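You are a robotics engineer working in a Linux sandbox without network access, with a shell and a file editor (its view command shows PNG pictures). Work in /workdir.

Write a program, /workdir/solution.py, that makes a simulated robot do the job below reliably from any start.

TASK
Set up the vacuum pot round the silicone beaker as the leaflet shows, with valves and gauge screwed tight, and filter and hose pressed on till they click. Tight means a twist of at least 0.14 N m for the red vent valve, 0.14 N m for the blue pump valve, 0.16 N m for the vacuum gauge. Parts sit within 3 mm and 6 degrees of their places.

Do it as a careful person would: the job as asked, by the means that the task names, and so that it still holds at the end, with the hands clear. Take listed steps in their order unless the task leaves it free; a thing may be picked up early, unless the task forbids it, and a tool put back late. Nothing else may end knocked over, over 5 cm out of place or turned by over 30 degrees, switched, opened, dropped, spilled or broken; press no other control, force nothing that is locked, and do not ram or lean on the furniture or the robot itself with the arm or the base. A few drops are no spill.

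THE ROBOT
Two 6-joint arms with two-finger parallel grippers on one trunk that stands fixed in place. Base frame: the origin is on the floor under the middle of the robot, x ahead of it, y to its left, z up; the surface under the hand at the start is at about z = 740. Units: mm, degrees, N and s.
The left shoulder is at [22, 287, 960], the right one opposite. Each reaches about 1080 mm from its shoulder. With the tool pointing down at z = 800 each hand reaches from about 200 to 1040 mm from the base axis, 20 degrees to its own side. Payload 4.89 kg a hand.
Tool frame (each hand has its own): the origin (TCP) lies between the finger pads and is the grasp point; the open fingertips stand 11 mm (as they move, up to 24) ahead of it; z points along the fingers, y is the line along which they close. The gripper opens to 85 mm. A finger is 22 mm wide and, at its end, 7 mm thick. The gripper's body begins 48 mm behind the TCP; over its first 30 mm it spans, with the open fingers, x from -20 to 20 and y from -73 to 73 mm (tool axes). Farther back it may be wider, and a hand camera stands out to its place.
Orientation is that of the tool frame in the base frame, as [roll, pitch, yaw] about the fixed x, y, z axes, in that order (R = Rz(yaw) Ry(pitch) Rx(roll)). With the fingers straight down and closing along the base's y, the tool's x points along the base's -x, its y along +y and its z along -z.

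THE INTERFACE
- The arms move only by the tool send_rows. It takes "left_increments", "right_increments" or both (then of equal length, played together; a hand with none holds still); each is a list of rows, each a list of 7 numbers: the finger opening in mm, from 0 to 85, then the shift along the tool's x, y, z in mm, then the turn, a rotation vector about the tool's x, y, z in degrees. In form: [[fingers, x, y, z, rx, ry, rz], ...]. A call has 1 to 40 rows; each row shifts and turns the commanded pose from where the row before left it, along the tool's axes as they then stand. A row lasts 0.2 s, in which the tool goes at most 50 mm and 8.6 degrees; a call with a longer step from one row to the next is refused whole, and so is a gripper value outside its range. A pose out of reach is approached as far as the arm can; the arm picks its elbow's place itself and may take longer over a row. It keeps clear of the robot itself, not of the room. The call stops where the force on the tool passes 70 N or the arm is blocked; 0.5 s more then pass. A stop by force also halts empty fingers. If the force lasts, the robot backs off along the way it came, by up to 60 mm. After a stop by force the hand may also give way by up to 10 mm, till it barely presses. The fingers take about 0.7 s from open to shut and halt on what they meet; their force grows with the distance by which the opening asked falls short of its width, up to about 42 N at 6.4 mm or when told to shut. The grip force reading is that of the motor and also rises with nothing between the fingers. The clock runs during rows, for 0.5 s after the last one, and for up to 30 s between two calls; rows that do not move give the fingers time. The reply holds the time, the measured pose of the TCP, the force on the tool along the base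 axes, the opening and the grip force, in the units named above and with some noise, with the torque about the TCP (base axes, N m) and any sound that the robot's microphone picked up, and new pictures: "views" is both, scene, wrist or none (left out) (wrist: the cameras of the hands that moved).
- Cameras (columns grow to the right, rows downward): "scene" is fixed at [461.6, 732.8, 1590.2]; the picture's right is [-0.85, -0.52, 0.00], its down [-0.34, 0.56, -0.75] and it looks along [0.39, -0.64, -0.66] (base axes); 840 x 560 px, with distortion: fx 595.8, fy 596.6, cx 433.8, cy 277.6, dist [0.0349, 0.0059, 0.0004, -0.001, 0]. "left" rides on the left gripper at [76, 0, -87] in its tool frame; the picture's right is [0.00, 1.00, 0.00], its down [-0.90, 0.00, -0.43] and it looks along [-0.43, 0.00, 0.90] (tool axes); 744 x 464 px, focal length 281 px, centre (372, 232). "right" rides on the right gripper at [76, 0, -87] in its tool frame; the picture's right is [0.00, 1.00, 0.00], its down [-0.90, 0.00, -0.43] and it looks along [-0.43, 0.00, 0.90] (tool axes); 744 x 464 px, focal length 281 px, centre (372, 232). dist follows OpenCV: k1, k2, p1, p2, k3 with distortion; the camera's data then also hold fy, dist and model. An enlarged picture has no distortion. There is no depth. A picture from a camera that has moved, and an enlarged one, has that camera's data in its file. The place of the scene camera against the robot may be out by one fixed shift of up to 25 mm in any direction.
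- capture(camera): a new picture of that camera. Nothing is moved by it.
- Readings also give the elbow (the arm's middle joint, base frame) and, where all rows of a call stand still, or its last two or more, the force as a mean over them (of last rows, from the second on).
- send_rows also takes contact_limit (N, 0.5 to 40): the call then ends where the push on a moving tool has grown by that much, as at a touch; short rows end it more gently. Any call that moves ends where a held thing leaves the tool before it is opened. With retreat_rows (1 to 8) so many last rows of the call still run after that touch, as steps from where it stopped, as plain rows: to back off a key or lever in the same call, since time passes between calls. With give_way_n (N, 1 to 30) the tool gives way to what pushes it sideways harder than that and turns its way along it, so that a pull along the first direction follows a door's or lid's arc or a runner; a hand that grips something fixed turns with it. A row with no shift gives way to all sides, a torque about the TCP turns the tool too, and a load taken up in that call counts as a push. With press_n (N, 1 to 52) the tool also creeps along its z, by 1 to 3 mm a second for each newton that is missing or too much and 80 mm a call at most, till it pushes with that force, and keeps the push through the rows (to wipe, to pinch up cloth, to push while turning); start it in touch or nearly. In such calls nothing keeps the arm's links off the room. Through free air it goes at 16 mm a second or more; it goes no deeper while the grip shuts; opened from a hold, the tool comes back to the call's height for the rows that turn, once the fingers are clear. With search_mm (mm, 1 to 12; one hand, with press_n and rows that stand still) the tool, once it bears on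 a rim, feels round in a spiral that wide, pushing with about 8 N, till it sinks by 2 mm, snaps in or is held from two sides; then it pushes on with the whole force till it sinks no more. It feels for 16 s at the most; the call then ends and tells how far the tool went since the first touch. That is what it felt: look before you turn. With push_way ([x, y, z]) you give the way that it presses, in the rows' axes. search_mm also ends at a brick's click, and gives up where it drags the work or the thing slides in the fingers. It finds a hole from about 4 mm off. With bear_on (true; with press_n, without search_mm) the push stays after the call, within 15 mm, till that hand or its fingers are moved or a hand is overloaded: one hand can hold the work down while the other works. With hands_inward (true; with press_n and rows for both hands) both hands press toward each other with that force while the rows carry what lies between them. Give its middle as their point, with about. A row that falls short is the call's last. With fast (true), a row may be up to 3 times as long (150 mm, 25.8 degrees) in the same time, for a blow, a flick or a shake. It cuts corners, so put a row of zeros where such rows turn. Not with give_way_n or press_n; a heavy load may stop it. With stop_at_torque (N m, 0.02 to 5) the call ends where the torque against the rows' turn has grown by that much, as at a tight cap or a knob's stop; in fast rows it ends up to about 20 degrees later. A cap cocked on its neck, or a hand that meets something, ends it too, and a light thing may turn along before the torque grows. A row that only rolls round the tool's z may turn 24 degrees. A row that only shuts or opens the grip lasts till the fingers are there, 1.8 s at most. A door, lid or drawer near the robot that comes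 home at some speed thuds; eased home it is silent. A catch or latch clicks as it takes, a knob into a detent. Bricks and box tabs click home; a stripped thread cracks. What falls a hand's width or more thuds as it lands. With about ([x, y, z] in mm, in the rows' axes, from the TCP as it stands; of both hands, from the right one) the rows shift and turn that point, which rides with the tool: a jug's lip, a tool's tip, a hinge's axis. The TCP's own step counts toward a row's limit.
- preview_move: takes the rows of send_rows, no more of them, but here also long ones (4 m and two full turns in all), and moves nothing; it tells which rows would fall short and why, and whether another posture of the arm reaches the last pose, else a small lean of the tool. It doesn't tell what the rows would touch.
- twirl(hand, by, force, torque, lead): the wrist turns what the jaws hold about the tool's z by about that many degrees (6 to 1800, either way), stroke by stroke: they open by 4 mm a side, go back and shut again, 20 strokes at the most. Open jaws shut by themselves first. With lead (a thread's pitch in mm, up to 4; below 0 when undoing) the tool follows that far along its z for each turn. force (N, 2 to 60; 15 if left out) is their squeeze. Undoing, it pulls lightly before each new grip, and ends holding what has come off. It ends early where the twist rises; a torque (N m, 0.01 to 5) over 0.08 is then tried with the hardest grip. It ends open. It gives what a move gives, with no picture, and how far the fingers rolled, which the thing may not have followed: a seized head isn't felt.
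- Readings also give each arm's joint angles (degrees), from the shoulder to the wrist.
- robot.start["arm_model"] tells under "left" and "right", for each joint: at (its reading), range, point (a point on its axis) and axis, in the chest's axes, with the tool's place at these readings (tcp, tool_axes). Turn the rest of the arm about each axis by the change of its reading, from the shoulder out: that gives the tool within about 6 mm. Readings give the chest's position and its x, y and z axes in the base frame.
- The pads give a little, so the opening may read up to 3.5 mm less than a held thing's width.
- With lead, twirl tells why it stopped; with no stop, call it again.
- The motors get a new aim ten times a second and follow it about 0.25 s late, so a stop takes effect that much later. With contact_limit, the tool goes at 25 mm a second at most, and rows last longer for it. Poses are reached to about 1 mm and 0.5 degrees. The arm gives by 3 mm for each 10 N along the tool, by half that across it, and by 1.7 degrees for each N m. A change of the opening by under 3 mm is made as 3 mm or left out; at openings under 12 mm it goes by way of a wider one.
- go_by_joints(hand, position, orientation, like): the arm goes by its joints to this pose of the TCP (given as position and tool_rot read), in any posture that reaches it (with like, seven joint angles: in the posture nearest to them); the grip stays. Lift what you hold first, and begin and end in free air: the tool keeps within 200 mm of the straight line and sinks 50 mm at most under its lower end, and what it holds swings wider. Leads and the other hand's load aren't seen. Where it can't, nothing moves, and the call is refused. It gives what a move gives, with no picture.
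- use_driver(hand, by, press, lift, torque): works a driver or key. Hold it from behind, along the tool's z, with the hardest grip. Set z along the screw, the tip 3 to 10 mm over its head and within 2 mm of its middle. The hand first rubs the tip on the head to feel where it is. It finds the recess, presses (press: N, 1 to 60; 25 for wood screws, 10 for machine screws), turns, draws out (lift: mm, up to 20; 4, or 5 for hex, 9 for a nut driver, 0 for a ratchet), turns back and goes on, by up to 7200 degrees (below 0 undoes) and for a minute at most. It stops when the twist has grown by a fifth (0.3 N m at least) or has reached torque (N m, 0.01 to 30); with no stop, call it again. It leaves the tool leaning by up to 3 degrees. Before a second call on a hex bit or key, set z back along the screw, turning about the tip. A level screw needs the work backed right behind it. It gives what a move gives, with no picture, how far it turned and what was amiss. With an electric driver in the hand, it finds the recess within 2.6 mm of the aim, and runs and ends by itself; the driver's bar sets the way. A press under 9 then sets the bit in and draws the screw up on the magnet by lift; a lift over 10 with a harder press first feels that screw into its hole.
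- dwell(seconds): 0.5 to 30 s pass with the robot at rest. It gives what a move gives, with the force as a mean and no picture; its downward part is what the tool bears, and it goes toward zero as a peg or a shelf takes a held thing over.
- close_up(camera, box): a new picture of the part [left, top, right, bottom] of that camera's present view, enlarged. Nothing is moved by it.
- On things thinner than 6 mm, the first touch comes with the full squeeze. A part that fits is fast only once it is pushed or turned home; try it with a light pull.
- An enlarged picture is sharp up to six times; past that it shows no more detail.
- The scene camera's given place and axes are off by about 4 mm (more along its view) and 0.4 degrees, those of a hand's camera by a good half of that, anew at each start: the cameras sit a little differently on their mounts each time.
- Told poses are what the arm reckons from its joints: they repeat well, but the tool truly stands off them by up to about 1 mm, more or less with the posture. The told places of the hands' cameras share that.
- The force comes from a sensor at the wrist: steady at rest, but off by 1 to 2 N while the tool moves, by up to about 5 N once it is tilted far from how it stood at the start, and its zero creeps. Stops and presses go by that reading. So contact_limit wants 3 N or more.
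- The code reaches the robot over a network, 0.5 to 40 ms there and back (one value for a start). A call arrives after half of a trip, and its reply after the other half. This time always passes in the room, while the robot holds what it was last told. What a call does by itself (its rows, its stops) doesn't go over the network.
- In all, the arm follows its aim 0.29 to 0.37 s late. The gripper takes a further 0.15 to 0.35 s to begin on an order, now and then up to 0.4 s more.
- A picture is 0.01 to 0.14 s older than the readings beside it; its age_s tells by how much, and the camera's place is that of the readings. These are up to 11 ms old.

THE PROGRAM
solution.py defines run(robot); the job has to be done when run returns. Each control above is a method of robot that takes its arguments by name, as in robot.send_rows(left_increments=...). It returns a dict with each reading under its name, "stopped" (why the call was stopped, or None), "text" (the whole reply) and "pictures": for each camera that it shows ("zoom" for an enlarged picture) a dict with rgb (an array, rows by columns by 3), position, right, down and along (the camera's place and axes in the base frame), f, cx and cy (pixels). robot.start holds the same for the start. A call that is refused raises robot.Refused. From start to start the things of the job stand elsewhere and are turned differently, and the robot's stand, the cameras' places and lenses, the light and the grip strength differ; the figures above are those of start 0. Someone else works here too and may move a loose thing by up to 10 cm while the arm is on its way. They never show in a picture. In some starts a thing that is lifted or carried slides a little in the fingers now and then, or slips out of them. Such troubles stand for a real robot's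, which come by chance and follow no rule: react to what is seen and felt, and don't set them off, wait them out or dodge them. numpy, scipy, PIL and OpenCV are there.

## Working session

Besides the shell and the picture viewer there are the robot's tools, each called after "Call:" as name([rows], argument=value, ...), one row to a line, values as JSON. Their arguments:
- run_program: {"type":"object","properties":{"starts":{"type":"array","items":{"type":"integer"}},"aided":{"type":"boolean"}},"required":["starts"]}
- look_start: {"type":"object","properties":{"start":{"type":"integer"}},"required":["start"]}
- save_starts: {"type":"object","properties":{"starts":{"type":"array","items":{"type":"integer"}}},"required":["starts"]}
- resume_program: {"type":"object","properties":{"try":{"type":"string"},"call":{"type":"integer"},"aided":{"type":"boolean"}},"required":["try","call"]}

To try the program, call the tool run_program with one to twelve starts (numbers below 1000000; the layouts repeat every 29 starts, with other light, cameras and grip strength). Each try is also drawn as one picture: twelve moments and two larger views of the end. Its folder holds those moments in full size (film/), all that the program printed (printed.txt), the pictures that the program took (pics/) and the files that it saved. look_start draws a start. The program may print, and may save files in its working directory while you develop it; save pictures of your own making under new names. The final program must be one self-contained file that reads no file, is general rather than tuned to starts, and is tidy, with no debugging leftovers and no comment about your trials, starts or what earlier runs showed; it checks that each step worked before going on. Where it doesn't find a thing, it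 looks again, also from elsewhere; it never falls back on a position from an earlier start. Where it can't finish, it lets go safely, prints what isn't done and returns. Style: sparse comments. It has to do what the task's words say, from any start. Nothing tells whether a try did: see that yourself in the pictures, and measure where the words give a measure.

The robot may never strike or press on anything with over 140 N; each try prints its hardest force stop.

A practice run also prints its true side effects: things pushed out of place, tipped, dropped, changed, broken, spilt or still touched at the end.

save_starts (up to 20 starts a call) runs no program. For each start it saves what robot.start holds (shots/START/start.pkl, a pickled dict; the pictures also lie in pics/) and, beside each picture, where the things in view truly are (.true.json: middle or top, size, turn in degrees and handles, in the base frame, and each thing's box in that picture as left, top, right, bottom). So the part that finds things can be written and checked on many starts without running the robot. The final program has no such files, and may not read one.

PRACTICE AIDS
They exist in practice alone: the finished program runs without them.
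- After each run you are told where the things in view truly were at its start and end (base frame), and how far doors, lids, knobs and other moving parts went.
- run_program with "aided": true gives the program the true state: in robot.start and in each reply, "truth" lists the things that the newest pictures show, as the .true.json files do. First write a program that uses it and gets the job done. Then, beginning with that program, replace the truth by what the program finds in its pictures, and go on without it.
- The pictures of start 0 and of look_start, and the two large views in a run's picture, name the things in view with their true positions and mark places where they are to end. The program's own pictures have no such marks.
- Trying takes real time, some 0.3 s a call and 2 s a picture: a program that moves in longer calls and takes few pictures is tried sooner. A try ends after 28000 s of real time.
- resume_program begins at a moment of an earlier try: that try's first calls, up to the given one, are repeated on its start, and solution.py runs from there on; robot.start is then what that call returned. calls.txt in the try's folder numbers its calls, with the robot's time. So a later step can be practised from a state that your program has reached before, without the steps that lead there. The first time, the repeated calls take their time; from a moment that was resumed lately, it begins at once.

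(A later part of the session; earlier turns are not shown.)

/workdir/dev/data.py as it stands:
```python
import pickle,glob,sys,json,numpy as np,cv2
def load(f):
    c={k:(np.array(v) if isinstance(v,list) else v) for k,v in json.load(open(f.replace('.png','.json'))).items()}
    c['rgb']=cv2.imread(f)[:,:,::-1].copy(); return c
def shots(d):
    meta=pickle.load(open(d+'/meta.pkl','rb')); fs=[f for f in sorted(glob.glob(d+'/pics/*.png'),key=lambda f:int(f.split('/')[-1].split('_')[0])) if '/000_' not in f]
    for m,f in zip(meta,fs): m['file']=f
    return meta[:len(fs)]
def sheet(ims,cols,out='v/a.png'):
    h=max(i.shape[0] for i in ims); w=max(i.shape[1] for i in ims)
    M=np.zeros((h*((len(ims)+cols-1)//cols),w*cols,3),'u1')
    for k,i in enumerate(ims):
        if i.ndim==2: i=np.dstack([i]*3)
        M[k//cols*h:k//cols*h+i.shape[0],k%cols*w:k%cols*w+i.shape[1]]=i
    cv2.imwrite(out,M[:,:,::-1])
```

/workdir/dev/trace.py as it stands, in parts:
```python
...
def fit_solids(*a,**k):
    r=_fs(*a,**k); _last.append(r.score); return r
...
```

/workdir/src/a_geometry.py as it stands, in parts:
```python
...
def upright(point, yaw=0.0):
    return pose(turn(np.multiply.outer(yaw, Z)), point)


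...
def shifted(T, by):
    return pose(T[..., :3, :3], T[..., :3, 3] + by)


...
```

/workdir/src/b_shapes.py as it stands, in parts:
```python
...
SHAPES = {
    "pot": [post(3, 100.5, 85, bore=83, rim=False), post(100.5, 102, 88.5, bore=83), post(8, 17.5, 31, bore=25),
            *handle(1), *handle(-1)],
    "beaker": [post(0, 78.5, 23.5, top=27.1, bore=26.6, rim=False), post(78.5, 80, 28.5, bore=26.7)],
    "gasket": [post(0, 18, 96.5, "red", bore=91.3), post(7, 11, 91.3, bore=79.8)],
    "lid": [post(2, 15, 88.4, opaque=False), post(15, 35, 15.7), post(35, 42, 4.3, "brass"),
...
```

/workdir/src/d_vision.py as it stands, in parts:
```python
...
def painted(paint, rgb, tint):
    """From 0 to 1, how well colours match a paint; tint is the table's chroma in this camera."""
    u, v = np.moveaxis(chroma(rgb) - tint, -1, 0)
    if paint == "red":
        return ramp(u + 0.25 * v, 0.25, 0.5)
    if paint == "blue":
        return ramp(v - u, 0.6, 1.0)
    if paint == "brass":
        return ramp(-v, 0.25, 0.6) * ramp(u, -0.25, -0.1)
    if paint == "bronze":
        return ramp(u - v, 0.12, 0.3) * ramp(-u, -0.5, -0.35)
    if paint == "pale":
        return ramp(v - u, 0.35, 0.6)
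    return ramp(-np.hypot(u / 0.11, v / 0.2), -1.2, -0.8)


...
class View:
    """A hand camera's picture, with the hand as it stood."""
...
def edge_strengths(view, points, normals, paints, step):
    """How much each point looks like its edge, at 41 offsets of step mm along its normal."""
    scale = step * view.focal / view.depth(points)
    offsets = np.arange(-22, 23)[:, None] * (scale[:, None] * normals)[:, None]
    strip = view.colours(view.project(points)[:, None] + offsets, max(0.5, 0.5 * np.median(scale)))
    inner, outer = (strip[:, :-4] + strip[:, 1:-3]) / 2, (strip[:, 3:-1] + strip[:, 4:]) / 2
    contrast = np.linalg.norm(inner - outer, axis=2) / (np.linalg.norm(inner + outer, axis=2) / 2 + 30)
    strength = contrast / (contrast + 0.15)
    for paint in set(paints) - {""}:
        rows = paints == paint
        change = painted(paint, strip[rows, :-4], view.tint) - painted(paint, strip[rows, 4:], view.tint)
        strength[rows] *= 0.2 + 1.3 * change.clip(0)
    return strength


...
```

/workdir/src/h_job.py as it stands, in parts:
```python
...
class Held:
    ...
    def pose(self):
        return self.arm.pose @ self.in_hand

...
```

Call:
run_program(starts=[87,88,89,92], aided=true)

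```text
start 87: the program ran to its end; ended at 488 s after 297 calls; force stops 0; side effects: none; picture: runs/026_start87/film.png
truly, at the start (base frame, mm): vacuum pot middle [787.0, 30.0, 929.0], turned -93.0 degrees; silicone beaker middle [634.0, 115.0, 918.0], turned 71.0 degrees; rubber gasket middle [940.0, 270.0, 887.0], turned -90.0 degrees; acrylic lid middle [713.0, 384.0, 899.0], turned -22.0 degrees; red vent valve middle [940.0, -144.0, 891.0], turned 129.0 degrees; blue pump valve middle [616.0, -77.0, 891.0], turned -62.0 degrees; vacuum gauge middle [893.0, -247.0, 897.0], turned 138.0 degrees; air filter middle [719.0, -234.0, 887.0], turned 106.0 degrees; blue hose coupler middle [766.0, -228.0, 886.0], turned 166.0 degrees; gauge block middle [855.0, -170.0, 885.0], turned -90.0 degrees
truly, at the end (base frame, mm): vacuum pot middle [787.0, 30.0, 929.0], turned -93.0 degrees; silicone beaker middle [787.0, 31.0, 926.0], turned 71.0 degrees; rubber gasket middle [787.0, 31.0, 982.0], turned -89.0 degrees; acrylic lid middle [705.0, 388.0, 899.0], turned -24.0 degrees; red vent valve middle [940.0, -144.0, 891.0], turned 129.0 degrees; blue pump valve middle [616.0, -77.0, 891.0], turned -62.0 degrees; vacuum gauge middle [893.0, -247.0, 897.0], turned 138.0 degrees; air filter middle [719.0, -234.0, 887.0], turned 106.0 degrees; blue hose coupler middle [766.0, -228.0, 886.0], turned 166.0 degrees
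lid: the pot is gone from its place
lid: the pot is gone from its place
lid: the pot is gone from its place
lid: the pot is gone from its place
lid: the pot is gone from its place
lid: the pot is gone from its place
lid: the pot is gone from its place
Stopped, as the pot is gone from its place. Not done: lid, red valve, blue valve, gauge, filter, coupler.

start 88: the program ran to its end; ended at 437 s after 281 calls; force stops 0; side effects: none; picture: runs/026_start88/film.png
truly, at the start (base frame, mm): vacuum pot middle [652.0, 29.0, 929.0], turned -94.0 degrees; silicone beaker middle [695.0, -183.0, 918.0], turned 8.0 degrees; rubber gasket middle [880.0, 325.0, 887.0], turned -91.0 degrees; acrylic lid middle [667.0, 313.0, 899.0], turned -97.0 degrees; red vent valve middle [735.0, -248.0, 891.0], turned 177.0 degrees; blue pump valve middle [598.0, -200.0, 891.0], turned 153.0 degrees; vacuum gauge middle [929.0, -165.0, 897.0], turned -57.0 degrees; air filter middle [872.0, -280.0, 887.0], turned -145.0 degrees; blue hose coupler middle [858.0, -42.0, 896.0], turned -10.0 degrees; gauge block middle [805.0, -170.0, 885.0], turned -90.0 degrees
truly, at the end (base frame, mm): vacuum pot middle [652.0, 29.0, 929.0], turned -94.0 degrees; silicone beaker middle [652.0, 27.0, 926.0], turned 6.0 degrees; rubber gasket middle [651.0, 29.0, 982.0], turned -93.0 degrees; acrylic lid middle [646.0, 319.0, 899.0], turned -95.0 degrees; red vent valve middle [735.0, -248.0, 891.0], turned 177.0 degrees; blue pump valve middle [598.0, -200.0, 891.0], turned 153.0 degrees; vacuum gauge middle [929.0, -165.0, 897.0], turned -57.0 degrees; air filter middle [872.0, -280.0, 887.0], turned -145.0 degrees; blue hose coupler middle [858.0, -42.0, 896.0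], turned -10.0 degrees
beaker: the beaker has moved
lid: the pot is gone from its place
lid: the pot is gone from its place
lid: the pot is gone from its place
lid: the pot is gone from its place
lid: the pot is gone from its place
lid: the pot is gone from its place
lid: the pot is gone from its place
Stopped, as the pot is gone from its place. Not done: lid, red valve, blue valve, gauge, filter, coupler.

start 89: the program ran to its end; ended at 520 s after 302 calls; force stops 0; side effects: none; picture: runs/026_start89/film.png
truly, at the start (base frame, mm): vacuum pot middle [792.0, 34.0, 929.0], turned -90.0 degrees; silicone beaker middle [638.0, -177.0, 918.0], turned -96.0 degrees; rubber gasket middle [940.0, 270.0, 887.0], turned -90.0 degrees; acrylic lid middle [707.0, 338.0, 899.0], turned -145.0 degrees; red vent valve middle [712.0, -257.0, 891.0], turned -87.0 degrees; blue pump valve middle [978.0, -198.0, 891.0], turned 176.0 degrees; vacuum gauge middle [654.0, 24.0, 897.0], turned -105.0 degrees; air filter middle [633.0, -60.0, 887.0], turned -108.0 degrees; blue hose coupler middle [814.0, -261.0, 887.0], turned -135.0 degrees; gauge block middle [855.0, -170.0, 885.0], turned -90.0 degrees
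truly, at the end (base frame, mm): vacuum pot middle [792.0, 34.0, 929.0], turned -90.0 degrees; silicone beaker middle [793.0, 35.0, 926.0], turned -96.0 degrees; rubber gasket middle [793.0, 34.0, 982.0], turned -90.0 degrees; acrylic lid middle [709.0, 330.0, 899.0], turned -147.0 degrees; red vent valve middle [712.0, -257.0, 891.0], turned -87.0 degrees; blue pump valve middle [978.0, -198.0, 891.0], turned 176.0 degrees; vacuum gauge middle [654.0, 24.0, 897.0], turned -105.0 degrees; air filter middle [633.0, -60.0, 887.0], turned -108.0 degrees; blue hose coupler middle [814.0, -261.0, 887.0], turned -135.0 degrees
lid: the pot is gone from its place
lid: the pot is gone from its place
lid: the pot is gone from its place
lid: the pot is gone from its place
lid: the pot is gone from its place
lid: the pot is gone from its place
lid: the pot is gone from its place
Stopped, as the pot is gone from its place. Not done: lid, red valve, blue valve, gauge, filter, coupler.

start 92: the program ran to its end; ended at 488 s after 265 calls; force stops 0; side effects: none; picture: runs/026_start92/film.png
truly, at the start (base frame, mm): vacuum pot middle [655.0, 30.0, 929.0], turned -89.0 degrees; silicone beaker middle [809.0, -69.0, 918.0], turned 138.0 degrees; rubber gasket middle [859.0, 377.0, 887.0], turned 102.0 degrees; acrylic lid middle [624.0, 370.0, 899.0], turned 178.0 degrees; red vent valve middle [740.0, 212.0, 891.0], turned 131.0 degrees; blue pump valve middle [609.0, -211.0, 891.0], turned -152.0 degrees; vacuum gauge middle [941.0, -84.0, 897.0], turned 35.0 degrees; air filter middle [939.0, -186.0, 887.0], turned 69.0 degrees; blue hose coupler middle [827.0, 46.0, 887.0], turned 8.0 degrees; gauge block middle [805.0, -170.0, 885.0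], turned -90.0 degrees
truly, at the end (base frame, mm): vacuum pot middle [655.0, 30.0, 929.0], turned -89.0 degrees; silicone beaker middle [655.0, 30.0, 926.0], turned 138.0 degrees; rubber gasket middle [655.0, 31.0, 982.0], turned 101.0 degrees; acrylic lid middle [628.0, 378.0, 899.0], turned -180.0 degrees; red vent valve middle [740.0, 212.0, 891.0], turned 131.0 degrees; blue pump valve middle [609.0, -211.0, 891.0], turned -152.0 degrees; vacuum gauge middle [941.0, -84.0, 897.0], turned 35.0 degrees; air filter middle [939.0, -186.0, 887.0], turned 69.0 degrees; blue hose coupler middle [827.0, 46.0, 887.0], turned 8.0 degrees
gasket: the gasket has moved
lid: the pot is gone from its place
lid: the pot is gone from its place
lid: the pot is gone from its place
lid: the pot is gone from its place
lid: the pot is gone from its place
lid: the pot is gone from its place
lid: the pot is gone from its place
Stopped, as the pot is gone from its place. Not done: lid, red valve, blue valve, gauge, filter, coupler.
```

```bash
cd /workdir; ls runs/026_start87; head -42 runs/026_start87/trace.txt | cut -c1-230; echo; sed -n 11,22p runs/026_start88/trace.txt | cut -c1-230; tail -1 runs/026_start88/trace.txt
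```

```text
calls.txt
film
film.png
pics
printed.txt
scene.pkl
solution.py
trace.txt
views.pkl
[59 48] table 876.0 [(True, array([ 1. , -3.4,  0.6])), (True, array([-0.2,  1.1, -3.7]))]
[59 48]   0.64 gasket [940.4 272.1 876. ] yaw 0 tilt 0.0 TRUE [940.0, 270.0] 878.0 y-90.0 t0
[59 48]   0.66 lid [711.9 386.5 876.4] yaw -22 tilt 0.0 TRUE [713.0, 384.0] 878.0 y-22.0 t0
[59 48]   0.63 pot [787.6  31.8 875.9] yaw 88 tilt 0.0 TRUE [787.0, 30.0] 878.0 y-93.0 t0
[59 48]   0.72 beaker [632.9 116.3 876.3] yaw 0 tilt 0.0 TRUE [634.0, 115.0] 878.0 y71.0 t0
[59 48]   0.74 blue valve [616.3 -75.  889.3] yaw 117 tilt 89.9 TRUE [616.0, -77.0] 878.0 y-62.0 t90
[59 48]   0.63 gauge [ 894.4 -247.7  876. ] yaw 0 tilt 0.0 TRUE [893.0, -247.0] 878.0 y138.0 t0
[59 48]   0.69 coupler [ 771.7 -228.6  885.3] yaw -104 tilt 90.0 TRUE [766.0, -228.0] 875.0 y166.0 t90
[59 48]   0.89 red valve [ 941.5 -144.1  889.3] yaw -52 tilt 89.8 TRUE [940.0, -144.0] 878.0 y129.0 t90
[59 48]   0.93 filter [ 719.2 -233.7  885.4] yaw 106 tilt 89.8 TRUE [719.0, -234.0] 878.0 y106.0 t90
[59 48] PLAN beaker  left 0.8 w 55 72 pick lean 0 tw 120 hi place lean 0 tw 120 hi yaw 0
[64 64]   locate 0.55 0.54 by [-1.3  1.8 -0.3] beaker [631.5 118.1 875.9] yaw 0 tilt 0.0 TRUE [634.0, 115.0] 878.0 y71.0 t0
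[68 72]   took 0.48 w 55.2 beaker [630.9 118.6 876.1] yaw 0 tilt 0.0 TRUE [633.0, 114.0] 908.0 y72.0 t0 F [ 0.6  0.3 -1.8]
[71 76]   held 0.56 0.69 0.69 by [ 1.2 -2.9  3.6] tool [ 3.1  0.4 -3.6] 0.8 beaker [ 789.    28.8 1012.7] yaw 0 tilt 0.8 TRUE [789.0, 27.0] 1011.0 y72.0 t0
[71 76]   support True 0.65 by [-0.9  0.4  2. ] seat [786.7  32.2 885.9] pot [786.7  32.2 877.9] yaw 87 tilt 0.0 TRUE [787.0, 30.0] 878.0 y-93.0 t0
[75 84]   held 0.71 0.71 0.71 by [ 0.6 -0.3  0.7] tool [ 0.5 -0.4 -0.7] 0.2 beaker [787.2  32.8 905. ] yaw 0 tilt 0.3 TRUE [787.0, 32.0] 902.0 y72.0 t1
[75 84]   support True 0.57 by [ 0.2 -0.1  0.3] seat [786.9  32.1 886.1] pot [786.9  32.1 878.1] yaw 87 tilt 0.0 TRUE [787.0, 30.0] 878.0 y-93.0 t0
[77 89]     > left ["stopped in row 15 (left hand): the force on the tool changed by as much as was asked; the commanded pose now lies on the row's line, as far along as the tool got"] F [ 0.6 -0.3 -0.4] w 55.2
[77 89]   lower [0.4 0.2 2.4] F [-0.3  0.1  0.6]
[84 96]   support True 0.63 by [ 0.1 -0.7 -0.4] seat [787.   31.4 885.8] pot [787.   31.4 877.8] yaw 87 tilt 0.0 TRUE [787.0, 30.0] 878.0 y-93.0 t0
[84 96]   inspect 0.63 0.60 0.61 off [-0.2  1.2  0.9] beaker [786.8  32.6 886.6] yaw 1 tilt 0.0 TRUE [787.0, 31.0] 886.0 y71.0 t0
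[84 96] DONE beaker cpu 37
[84 96] PLAN gasket  left 0.9 w 18 36 pick lean 0 tw 105 hi place lean 0 tw 105 hi yaw 0
[87 102]   locate 0.64 0.64 by [-0.1 -0.5  2. ] gasket [940.2 271.7 878.1] yaw 0 tilt 0.0 TRUE [940.0, 270.0] 878.0 y-90.0 t0
[91 109]   took 0.66 w 17.6 gasket [939.8 274.8 878.3] yaw 0 tilt 0.0 TRUE [940.0, 273.0] 907.0 y-88.0 t0 F [-0.5  0.5 -1.6]
[94 115]   held 0.66 0.66 0.66 by [-0.2 -0.4 -0.3] tool [0.3 0.3 0.3] 0.4 gasket [ 786.7   32.3 1042.3] yaw 1 tilt 0.4 TRUE [787.0, 31.0] 1042.0 y-88.0 t0
[94 115]   support True 0.63 by [-0.1  0.6  0.8] seat [786.9  32.  973.5] pot [786.9  32.  878.5] yaw 88 tilt 0.0 TRUE [787.0, 30.0] 878.0 y-93.0 t0
[98 120]   held 0.67 0.67 0.67 by [ 0.2 -0.2  0.4] tool [ 0.2 -0.2 -0.4] 0.1 gasket [786.9  32.9 989. ] yaw -0 tilt 0.2 TRUE [787.0, 31.0] 988.0 y-89.0 t0
[98 120]   support True 0.61 by [ 0.1 -0.2 -0.2] seat [786.9  31.9 973.4] pot [786.9  31.9 878.4] yaw 89 tilt 0.0 TRUE [787.0, 30.0] 878.0 y-93.0 t0
[100 126]     > left ["stopped in row 13 (left hand): the force on the tool changed by as much as was asked; the commanded pose now lies on the row's line, as far along as the tool got"] F [ 0.2 -1.6  0.9] w 17.6
[100 126]   lower [0.1 0.6 0. ] F [ 0.3 -1.3  2.9]
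[107 132]   support True 0.69 by [ 0.8  2.1 -2.2] seat [787.7  33.9 971.2] pot [787.7  33.9 876.2] yaw 88 tilt 0.0 TRUE [787.0, 30.0] 878.0 y-93.0 t0
[107 132]   inspect 0.69 0.70 0.71 off [-0.8 -0.8  1.5] gasket [786.9  33.1 972.7] yaw -0 tilt 0.0 TRUE [787.0, 31.0] 973.0 y-89.0 t0
[107 132] DONE gasket cpu 44
[107 132] PLAN lid  left 1.0 w 31.4 50 pick lean 0 tw -22 hi place lean 0 tw -92 hi yaw -92
[110 140]   locate 0.76 0.76 by [ 1.  -2.3  1.6] lid [712.9 384.3 878. ] yaw -22 tilt 0.0 TRUE [713.0, 384.0] 878.0 y-22.0 t0
[114 148]   took 0.74 w 31.9 lid [712.5 384.  878. ] yaw -22 tilt 0.0 TRUE [712.0, 384.0] 907.0 y-22.0 t0 F [-0.1 -0.1 -6.1]
[117 154]   held 0.87 0.87 0.87 by [-0.1 -1.   0.1] tool [-1.  -0.1 -0.1] 0.7 lid [ 786.4   32.9 1054.5] yaw -92 tilt 0.5 TRUE [787.0, 33.0] 1054.0 y-92.0 t0
[117 154]   support False 0.20 by [0. 0. 0.] seat [786.9  33.1 983.7] gasket [786.9  33.1 972.7] yaw -0 tilt 0.0 TRUE [787.0, 31.0] 973.0 y-89.0 t0
[118 154]   ok find_stack False
[118 154]   !! put_on the pot is gone from its place
[122 162]   held 0.80 0.80 0.79 by [-0.9  0.3 -0.2] tool [ 0.9 -0.   0.2] 0.3 lid [711.3 384.9 907.6] yaw -22 tilt 0.4 TRUE [711.0, 385.0] 906.0 y-22.0 t1

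[64 50] PLAN beaker  right 0.7 w 55 72 pick lean 0 tw 75 hi place lean 0 tw 75 hi yaw 0
[69 63]   !! locate the beaker has moved
[69 63]   !! take the beaker has moved
[69 63]   !! put_on the beaker has moved
[69 63] PLAN beaker  right 0.7 w 55 72 pick lean 0 tw -105 hi place lean 0 tw -105 hi yaw 0
[72 73]   locate 0.66 0.66 by [1.4 1.5 0. ] beaker [ 736.6 -134.6  878.4] yaw 0 tilt 0.0 TRUE [736.0, -135.0] 878.0 y7.0 t0
[76 81]   took 0.69 w 55.5 beaker [ 736.7 -134.5  878.2] yaw 0 tilt 0.0 TRUE [736.0, -135.0] 907.0 y6.0 t0 F [-0.8 -0.5 -1.8]
[79 85]   held 0.67 0.67 0.67 by [-0.1 -0.  -1.2] tool [-0.1 -0.1  1.2] 0.3 beaker [ 651.1   28.  1010.4] yaw 0 tilt 0.3 TRUE [651.0, 28.0] 1011.0 y6.0 t0
[79 85]   support True 0.63 by [ 1.2  0.2 -1.4] seat [652.2  28.2 884.5] pot [652.2  28.2 876.5] yaw 85 tilt 0.0 TRUE [652.0, 29.0] 878.0 y-94.0 t0
[83 92]   held 0.65 0.65 0.65 by [-0.1 -0.5  0.7] tool [-0.5  0.1 -0.7] 0.7 beaker [652.2  28.3 904.8] yaw 0 tilt 0.9 TRUE [652.0, 28.0] 904.0 y6.0 t1
[83 92]   support True 0.51 by [0.1 0.  0.2] seat [652.3  28.2 884.7] pot [652.3  28.2 876.7] yaw 85 tilt 0.0 TRUE [652.0, 29.0] 878.0 y-94.0 t0
[85 98]     > right ["stopped in row 15 (right hand): the force on the tool changed by as much as was asked; the commanded pose now lies on the row's line, as far along as the tool got"] F [-0.2  0.   0.4] w 55.5
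[281 437] END cpu 89
```

```bash
cd /workdir && ls runs/026_start87/pics | sed -n '60,80p' | tr '\n' ' '; cat >> dev/lib.py <<'E'
def run_dir(s): return sorted(glob.glob('/workdir/runs/*_start%s'%s))[-1] if '_' not in str(s) else glob.glob('/workdir/runs/%s*'%s)[0]
def pic_of(d,call): return glob.glob(run_dir(d)+'/pics/%03d_*.png'%call)[0]
def view_of(d,call):
    m=[m for m in pickle.load(open(run_dir(d)+'/views.pkl','rb')) if m['call']==call][0]
    return View(load(pic_of(d,call)),m['tool'],m['opening'],m['err'],m['tint'])
E
cat > dev/pics.py <<'E'
from lib import *
ims=[]; d=None
for a in sys.argv[2:]:
    if ':' in a: d,a=a.split(':')
    im=load(pic_of(d,int(a)))['rgb']; cv2.putText(im,f'{d}:{a}',(5,20),0,.7,(255,255,0),2); ims.append(im)
c=int(sys.argv[1]); k=min(1,1500/744/c); sheet([cv2.resize(i,None,fx=k,fy=k,interpolation=cv2.INTER_AREA) for i in ims],c)
E
python dev/pics.py 2 87:117 87:94 87:107 87:75
```

```text
038_zoom.png 044_zoom.json 044_zoom.png 045_zoom.json 045_zoom.png 046_zoom.json 046_zoom.png 047_zoom.json 047_zoom.png 048_zoom.json 048_zoom.png 049_zoom.json 049_zoom.png 050_zoom.json 050_zoom.png 051_zoom.json 051_zoom.png 052_zoom.json 052_zoom.png 053_zoom.json 053_zoom.png Traceback (most recent call last):
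  File "/workdir/dev/pics.py", line 5, in <module>
    im=load(pic_of(d,int(a)))['rgb']; cv2.putText(im,f'{d}:{a}',(5,20),0,.7,(255,255,0),2); ims.append(im)
            ~~~~~~^^^^^^^^^^
  File "/workdir/dev/lib.py", line 55, in pic_of
    def pic_of(d,call): return glob.glob(run_dir(d)+'/pics/%03d_*.png'%call)[0]
                               ~~~~~~~~~~~~~~~~~~~~~~~~~~~~~~~~~~~~~~~~~~~~~^^^
IndexError: list index out of range
```

View /workdir/v/a.png

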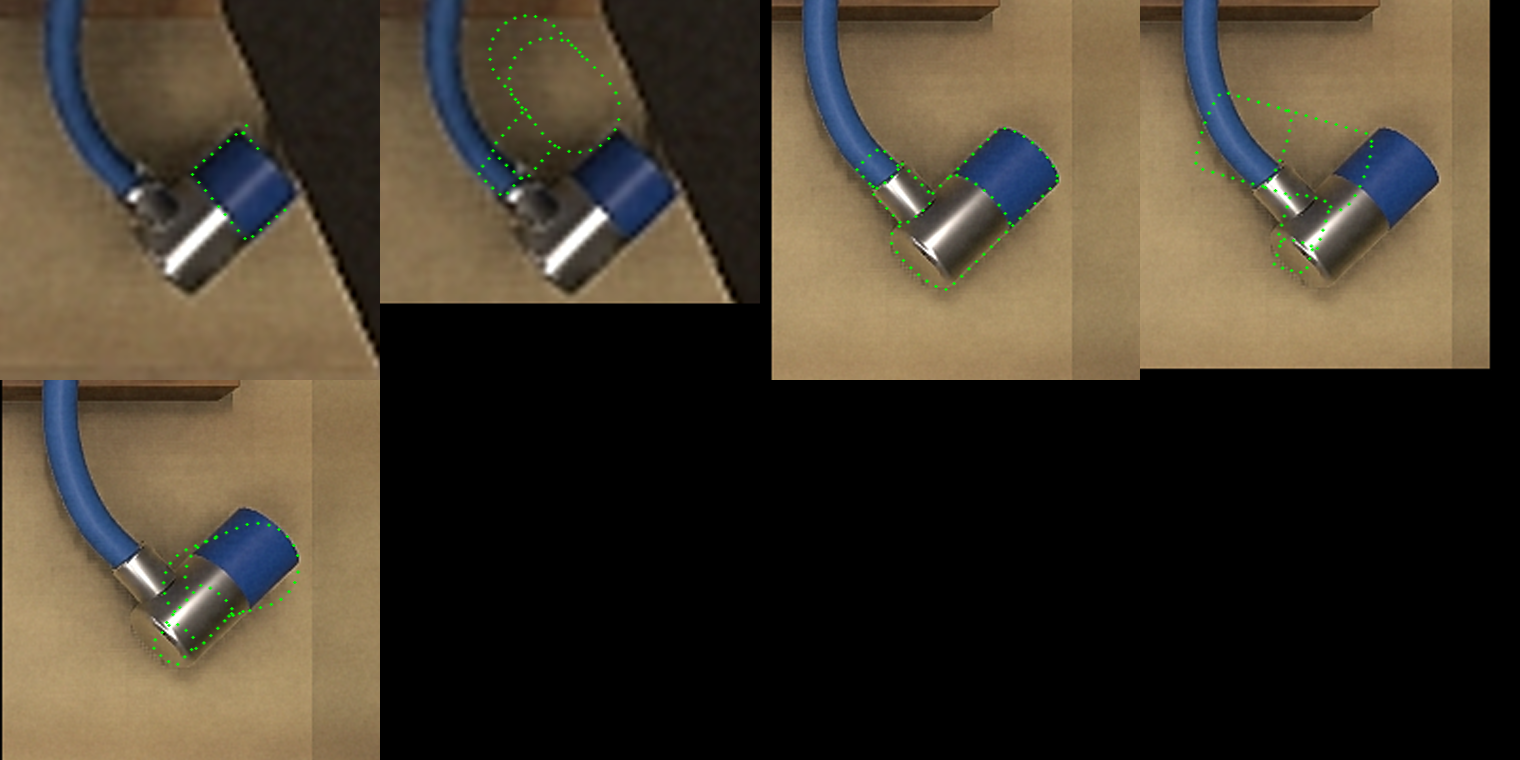

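```bash
cd /workdir && ls runs/026_start87/pics/*.png | xargs -n1 basename | tr '\n' ' ' | sed 's/_zoom.png//g'; echo; sed -n '112,120p' runs/026_start87/calls.txt; python -c "
import pickle;print([m['call'] for m in pickle.load(open('runs/026_start87/views.pkl','rb'))])"
```

```text
000_left.png 000_right.png 000_scene.png 006 007 008 009 010 012 013 014 015 019 020 021 023 024 025 026 027 028 029 030 031 032 033 034 035 036 038 044 045 046 047 048 049 050 051 052 053 054 055 056 057 059 062 063 064 065 067 074 078 083 088 095 099 103 107 112 117 124 127 131 135 139 140 145 157 158 164 168 172 177 189 190 195 199 203 208 219 220 225 229 233 238 249 250 255 259 263 267 278 279 285 288 292 297 307 308 314 317 321 326 337 338 
112 146.8 s send_rows
113 146.8 s close_up
114 148.4 s send_rows
115 153.0 s send_rows
116 154.0 s send_rows
117 154.0 s close_up
118 154.9 s close_up
119 156.7 s send_rows
120 161.2 s send_rows
[5, 6, 7, 8, 9, 10, 11, 12, 13, 16, 17, 18, 19, 20, 21, 22, 23, 24, 25, 26, 27, 28, 29, 30, 31, 32, 33, 38, 39, 40, 41, 42, 43, 44, 45, 46, 47, 48, 49, 50, 51, 52, 55, 56, 57, 58, 59, 64, 67, 71, 75, 81, 84, 87, 90, 94, 98, 104, 107, 110, 113, 117, 118, 122, 132, 133, 138, 141, 145, 149, 159, 160, 165, 168, 172, 176, 186, 187, 192, 195, 199, 203, 213, 214, 219, 222, 226, 230, 240, 241, 246, 249, 253, 257, 267, 268, 273, 276, 280, 284, 294, 295]
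```

```bash
cd /workdir && python - <<'E'
s=open('dev/lib.py').read()
s=s.replace("def pic_of(d,call): return glob.glob(run_dir(d)+'/pics/%03d_*.png'%call)[0]","""def pic_of(d,call):
    cs=[m['call'] for m in pickle.load(open(run_dir(d)+'/views.pkl','rb'))]
    return sorted(glob.glob(run_dir(d)+'/pics/*_zoom.png'),key=lambda f:int(f.split('/')[-1].split('_')[0]))[cs.index(call)]""")
open('dev/lib.py','w').write(s)
E
rm v/a.png; python dev/pics.py 2 87:117 87:94 87:107 87:75
```

```text
(no output)
```

View /workdir/v/a.png

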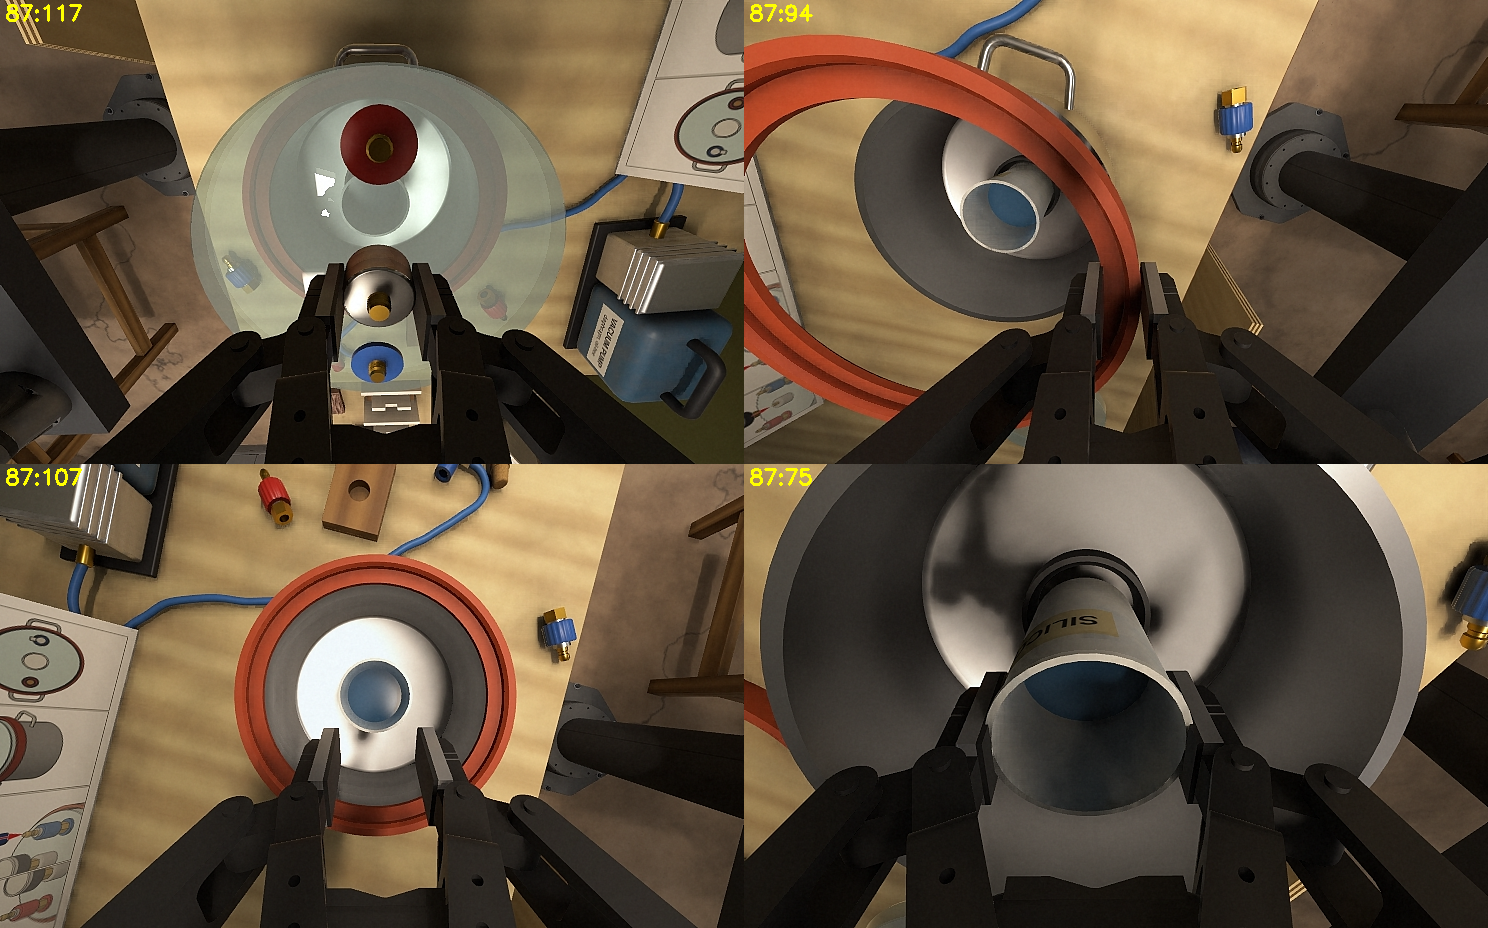

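```bash
cd /workdir && cat > dev/t_h.py <<'E'
from lib import *
import re
for d in ('87','88','89','92'):
    L=open(run_dir(d)+'/trace.txt').read().split('\n'); l=[l for l in L if 'support False' in l][0]; call=int(l[1:].split()[0]); h=[x for x in L if x.startswith('[%d '%call) and 'held' in x][0]
    nums=lambda s:np.array([float(x) for x in re.findall(r'-?\d+\.?\d*',s)])
    g=nums(l.split('gasket')[1]); lid=nums(h.split(' lid ')[1]); v=view_of(d,call); T=upright(g[:3]); others=[(SHAPES['lid'],upright(lid[:3],lid[3]))]
    plain=[replace(s,paint='') for s in SHAPES['gasket']]
    print(d,g[:3],g[5:8],'lid',lid[:3],lid[5:8],[(round(f.score,2),f.pose[:3,3].round(1).tolist()) for f in (fit_solids([v],plain,shifted(T,np.array(o)),[3,3,1,0,0,0],others=others) for o in ([0,0,0],[3,-3,0],[15,0,0],[0,-20,0],[40,30,0]))])
E
python dev/t_h.py
```

```text
87 [786.9  33.1 972.7] [787.  31. 973.] lid [ 786.4   32.9 1054.5] [ 787.   33. 1054.] [(0.26, [785.8, 30.9, 973.2]), (0.26, [785.8, 30.9, 973.2]), (0.2, [804.4, 36.6, 972.1]), (0.18, [786.7, 12.9, 971.8]), (0.14, [828.1, 63.3, 972.4])]
88 [649.4  29.5 973.3] [651.  29. 973.] lid [ 647.4   29.6 1053.8] [ 649.   29. 1053.] [(0.24, [649.0, 29.0, 973.5]), (0.24, [649.0, 29.0, 973.5]), (0.17, [663.1, 29.6, 973.0]), (0.18, [649.9, 10.2, 972.4]), (0.2, [692.1, 59.0, 973.8])]
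89 [795.1  33.6 973.1] [793.  34. 973.] lid [ 795.3   33.1 1054.6] [ 795.   33. 1054.] [(0.24, [792.6, 34.1, 973.5]), (0.24, [792.6, 34.1, 973.5]), (0.11, [812.4, 33.7, 973.5]), (0.16, [793.9, 11.5, 972.4]), (0.12, [835.9, 65.7, 973.3])]
92 [654.1  30.1 972.2] [655.  31. 973.] lid [ 653.5   31.6 1053.5] [ 653.   33. 1054.] [(0.24, [655.4, 29.8, 972.7]), (0.24, [655.4, 29.8, 972.7]), (0.17, [667.1, 30.1, 971.8]), (0.15, [654.1, 12.4, 971.9]), (0.14, [694.1, 61.2, 971.8])]
```

```bash
cd /workdir && python - <<'E'
s=open('src/d_vision.py').read()
s=s.replace('''    if paint == "blue":''','''    if paint == "redder":
        return u / 0.08
    if paint == "blue":''').replace("0.2 + 1.3 * change.clip(0)","0.2 + 1.3 * change.clip(0, 1)")
open('src/d_vision.py','w').write(s)
E
sed -i "s/plain=.*/plain=[post(0,18,96.5,'redder')]/" dev/t_h.py; python dev/t_h.py
```

```text
87 [786.9  33.1 972.7] [787.  31. 973.] lid [ 786.4   32.9 1054.5] [ 787.   33. 1054.] [(0.42, [785.8, 30.9, 973.1]), (0.42, [785.8, 30.8, 973.1]), (0.05, [801.6, 33.7, 972.7]), (0.12, [787.0, 9.2, 972.7]), (0.03, [827.0, 62.6, 972.7])]
88 [649.4  29.5 973.3] [651.  29. 973.] lid [ 647.4   29.6 1053.8] [ 649.   29. 1053.] [(0.32, [649.1, 29.6, 973.5]), (0.32, [649.1, 29.6, 973.4]), (0.07, [663.8, 29.5, 973.2]), (0.07, [649.1, 11.9, 973.0]), (0.14, [690.9, 57.7, 973.4])]
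89 [795.1  33.6 973.1] [793.  34. 973.] lid [ 795.3   33.1 1054.6] [ 795.   33. 1054.] [(0.4, [792.7, 34.0, 973.3]), (0.4, [792.7, 34.0, 973.3]), (0.03, [810.0, 32.6, 973.1]), (0.07, [795.0, 13.3, 973.1]), (0.04, [835.5, 64.0, 973.1])]
92 [654.1  30.1 972.2] [655.  31. 973.] lid [ 653.5   31.6 1053.5] [ 653.   33. 1054.] [(0.41, [655.4, 29.7, 972.4]), (0.41, [655.4, 29.7, 972.4]), (0.13, [667.2, 29.9, 972.1]), (0.08, [653.1, 9.3, 972.1]), (0.07, [695.0, 62.5, 972.5])]
```

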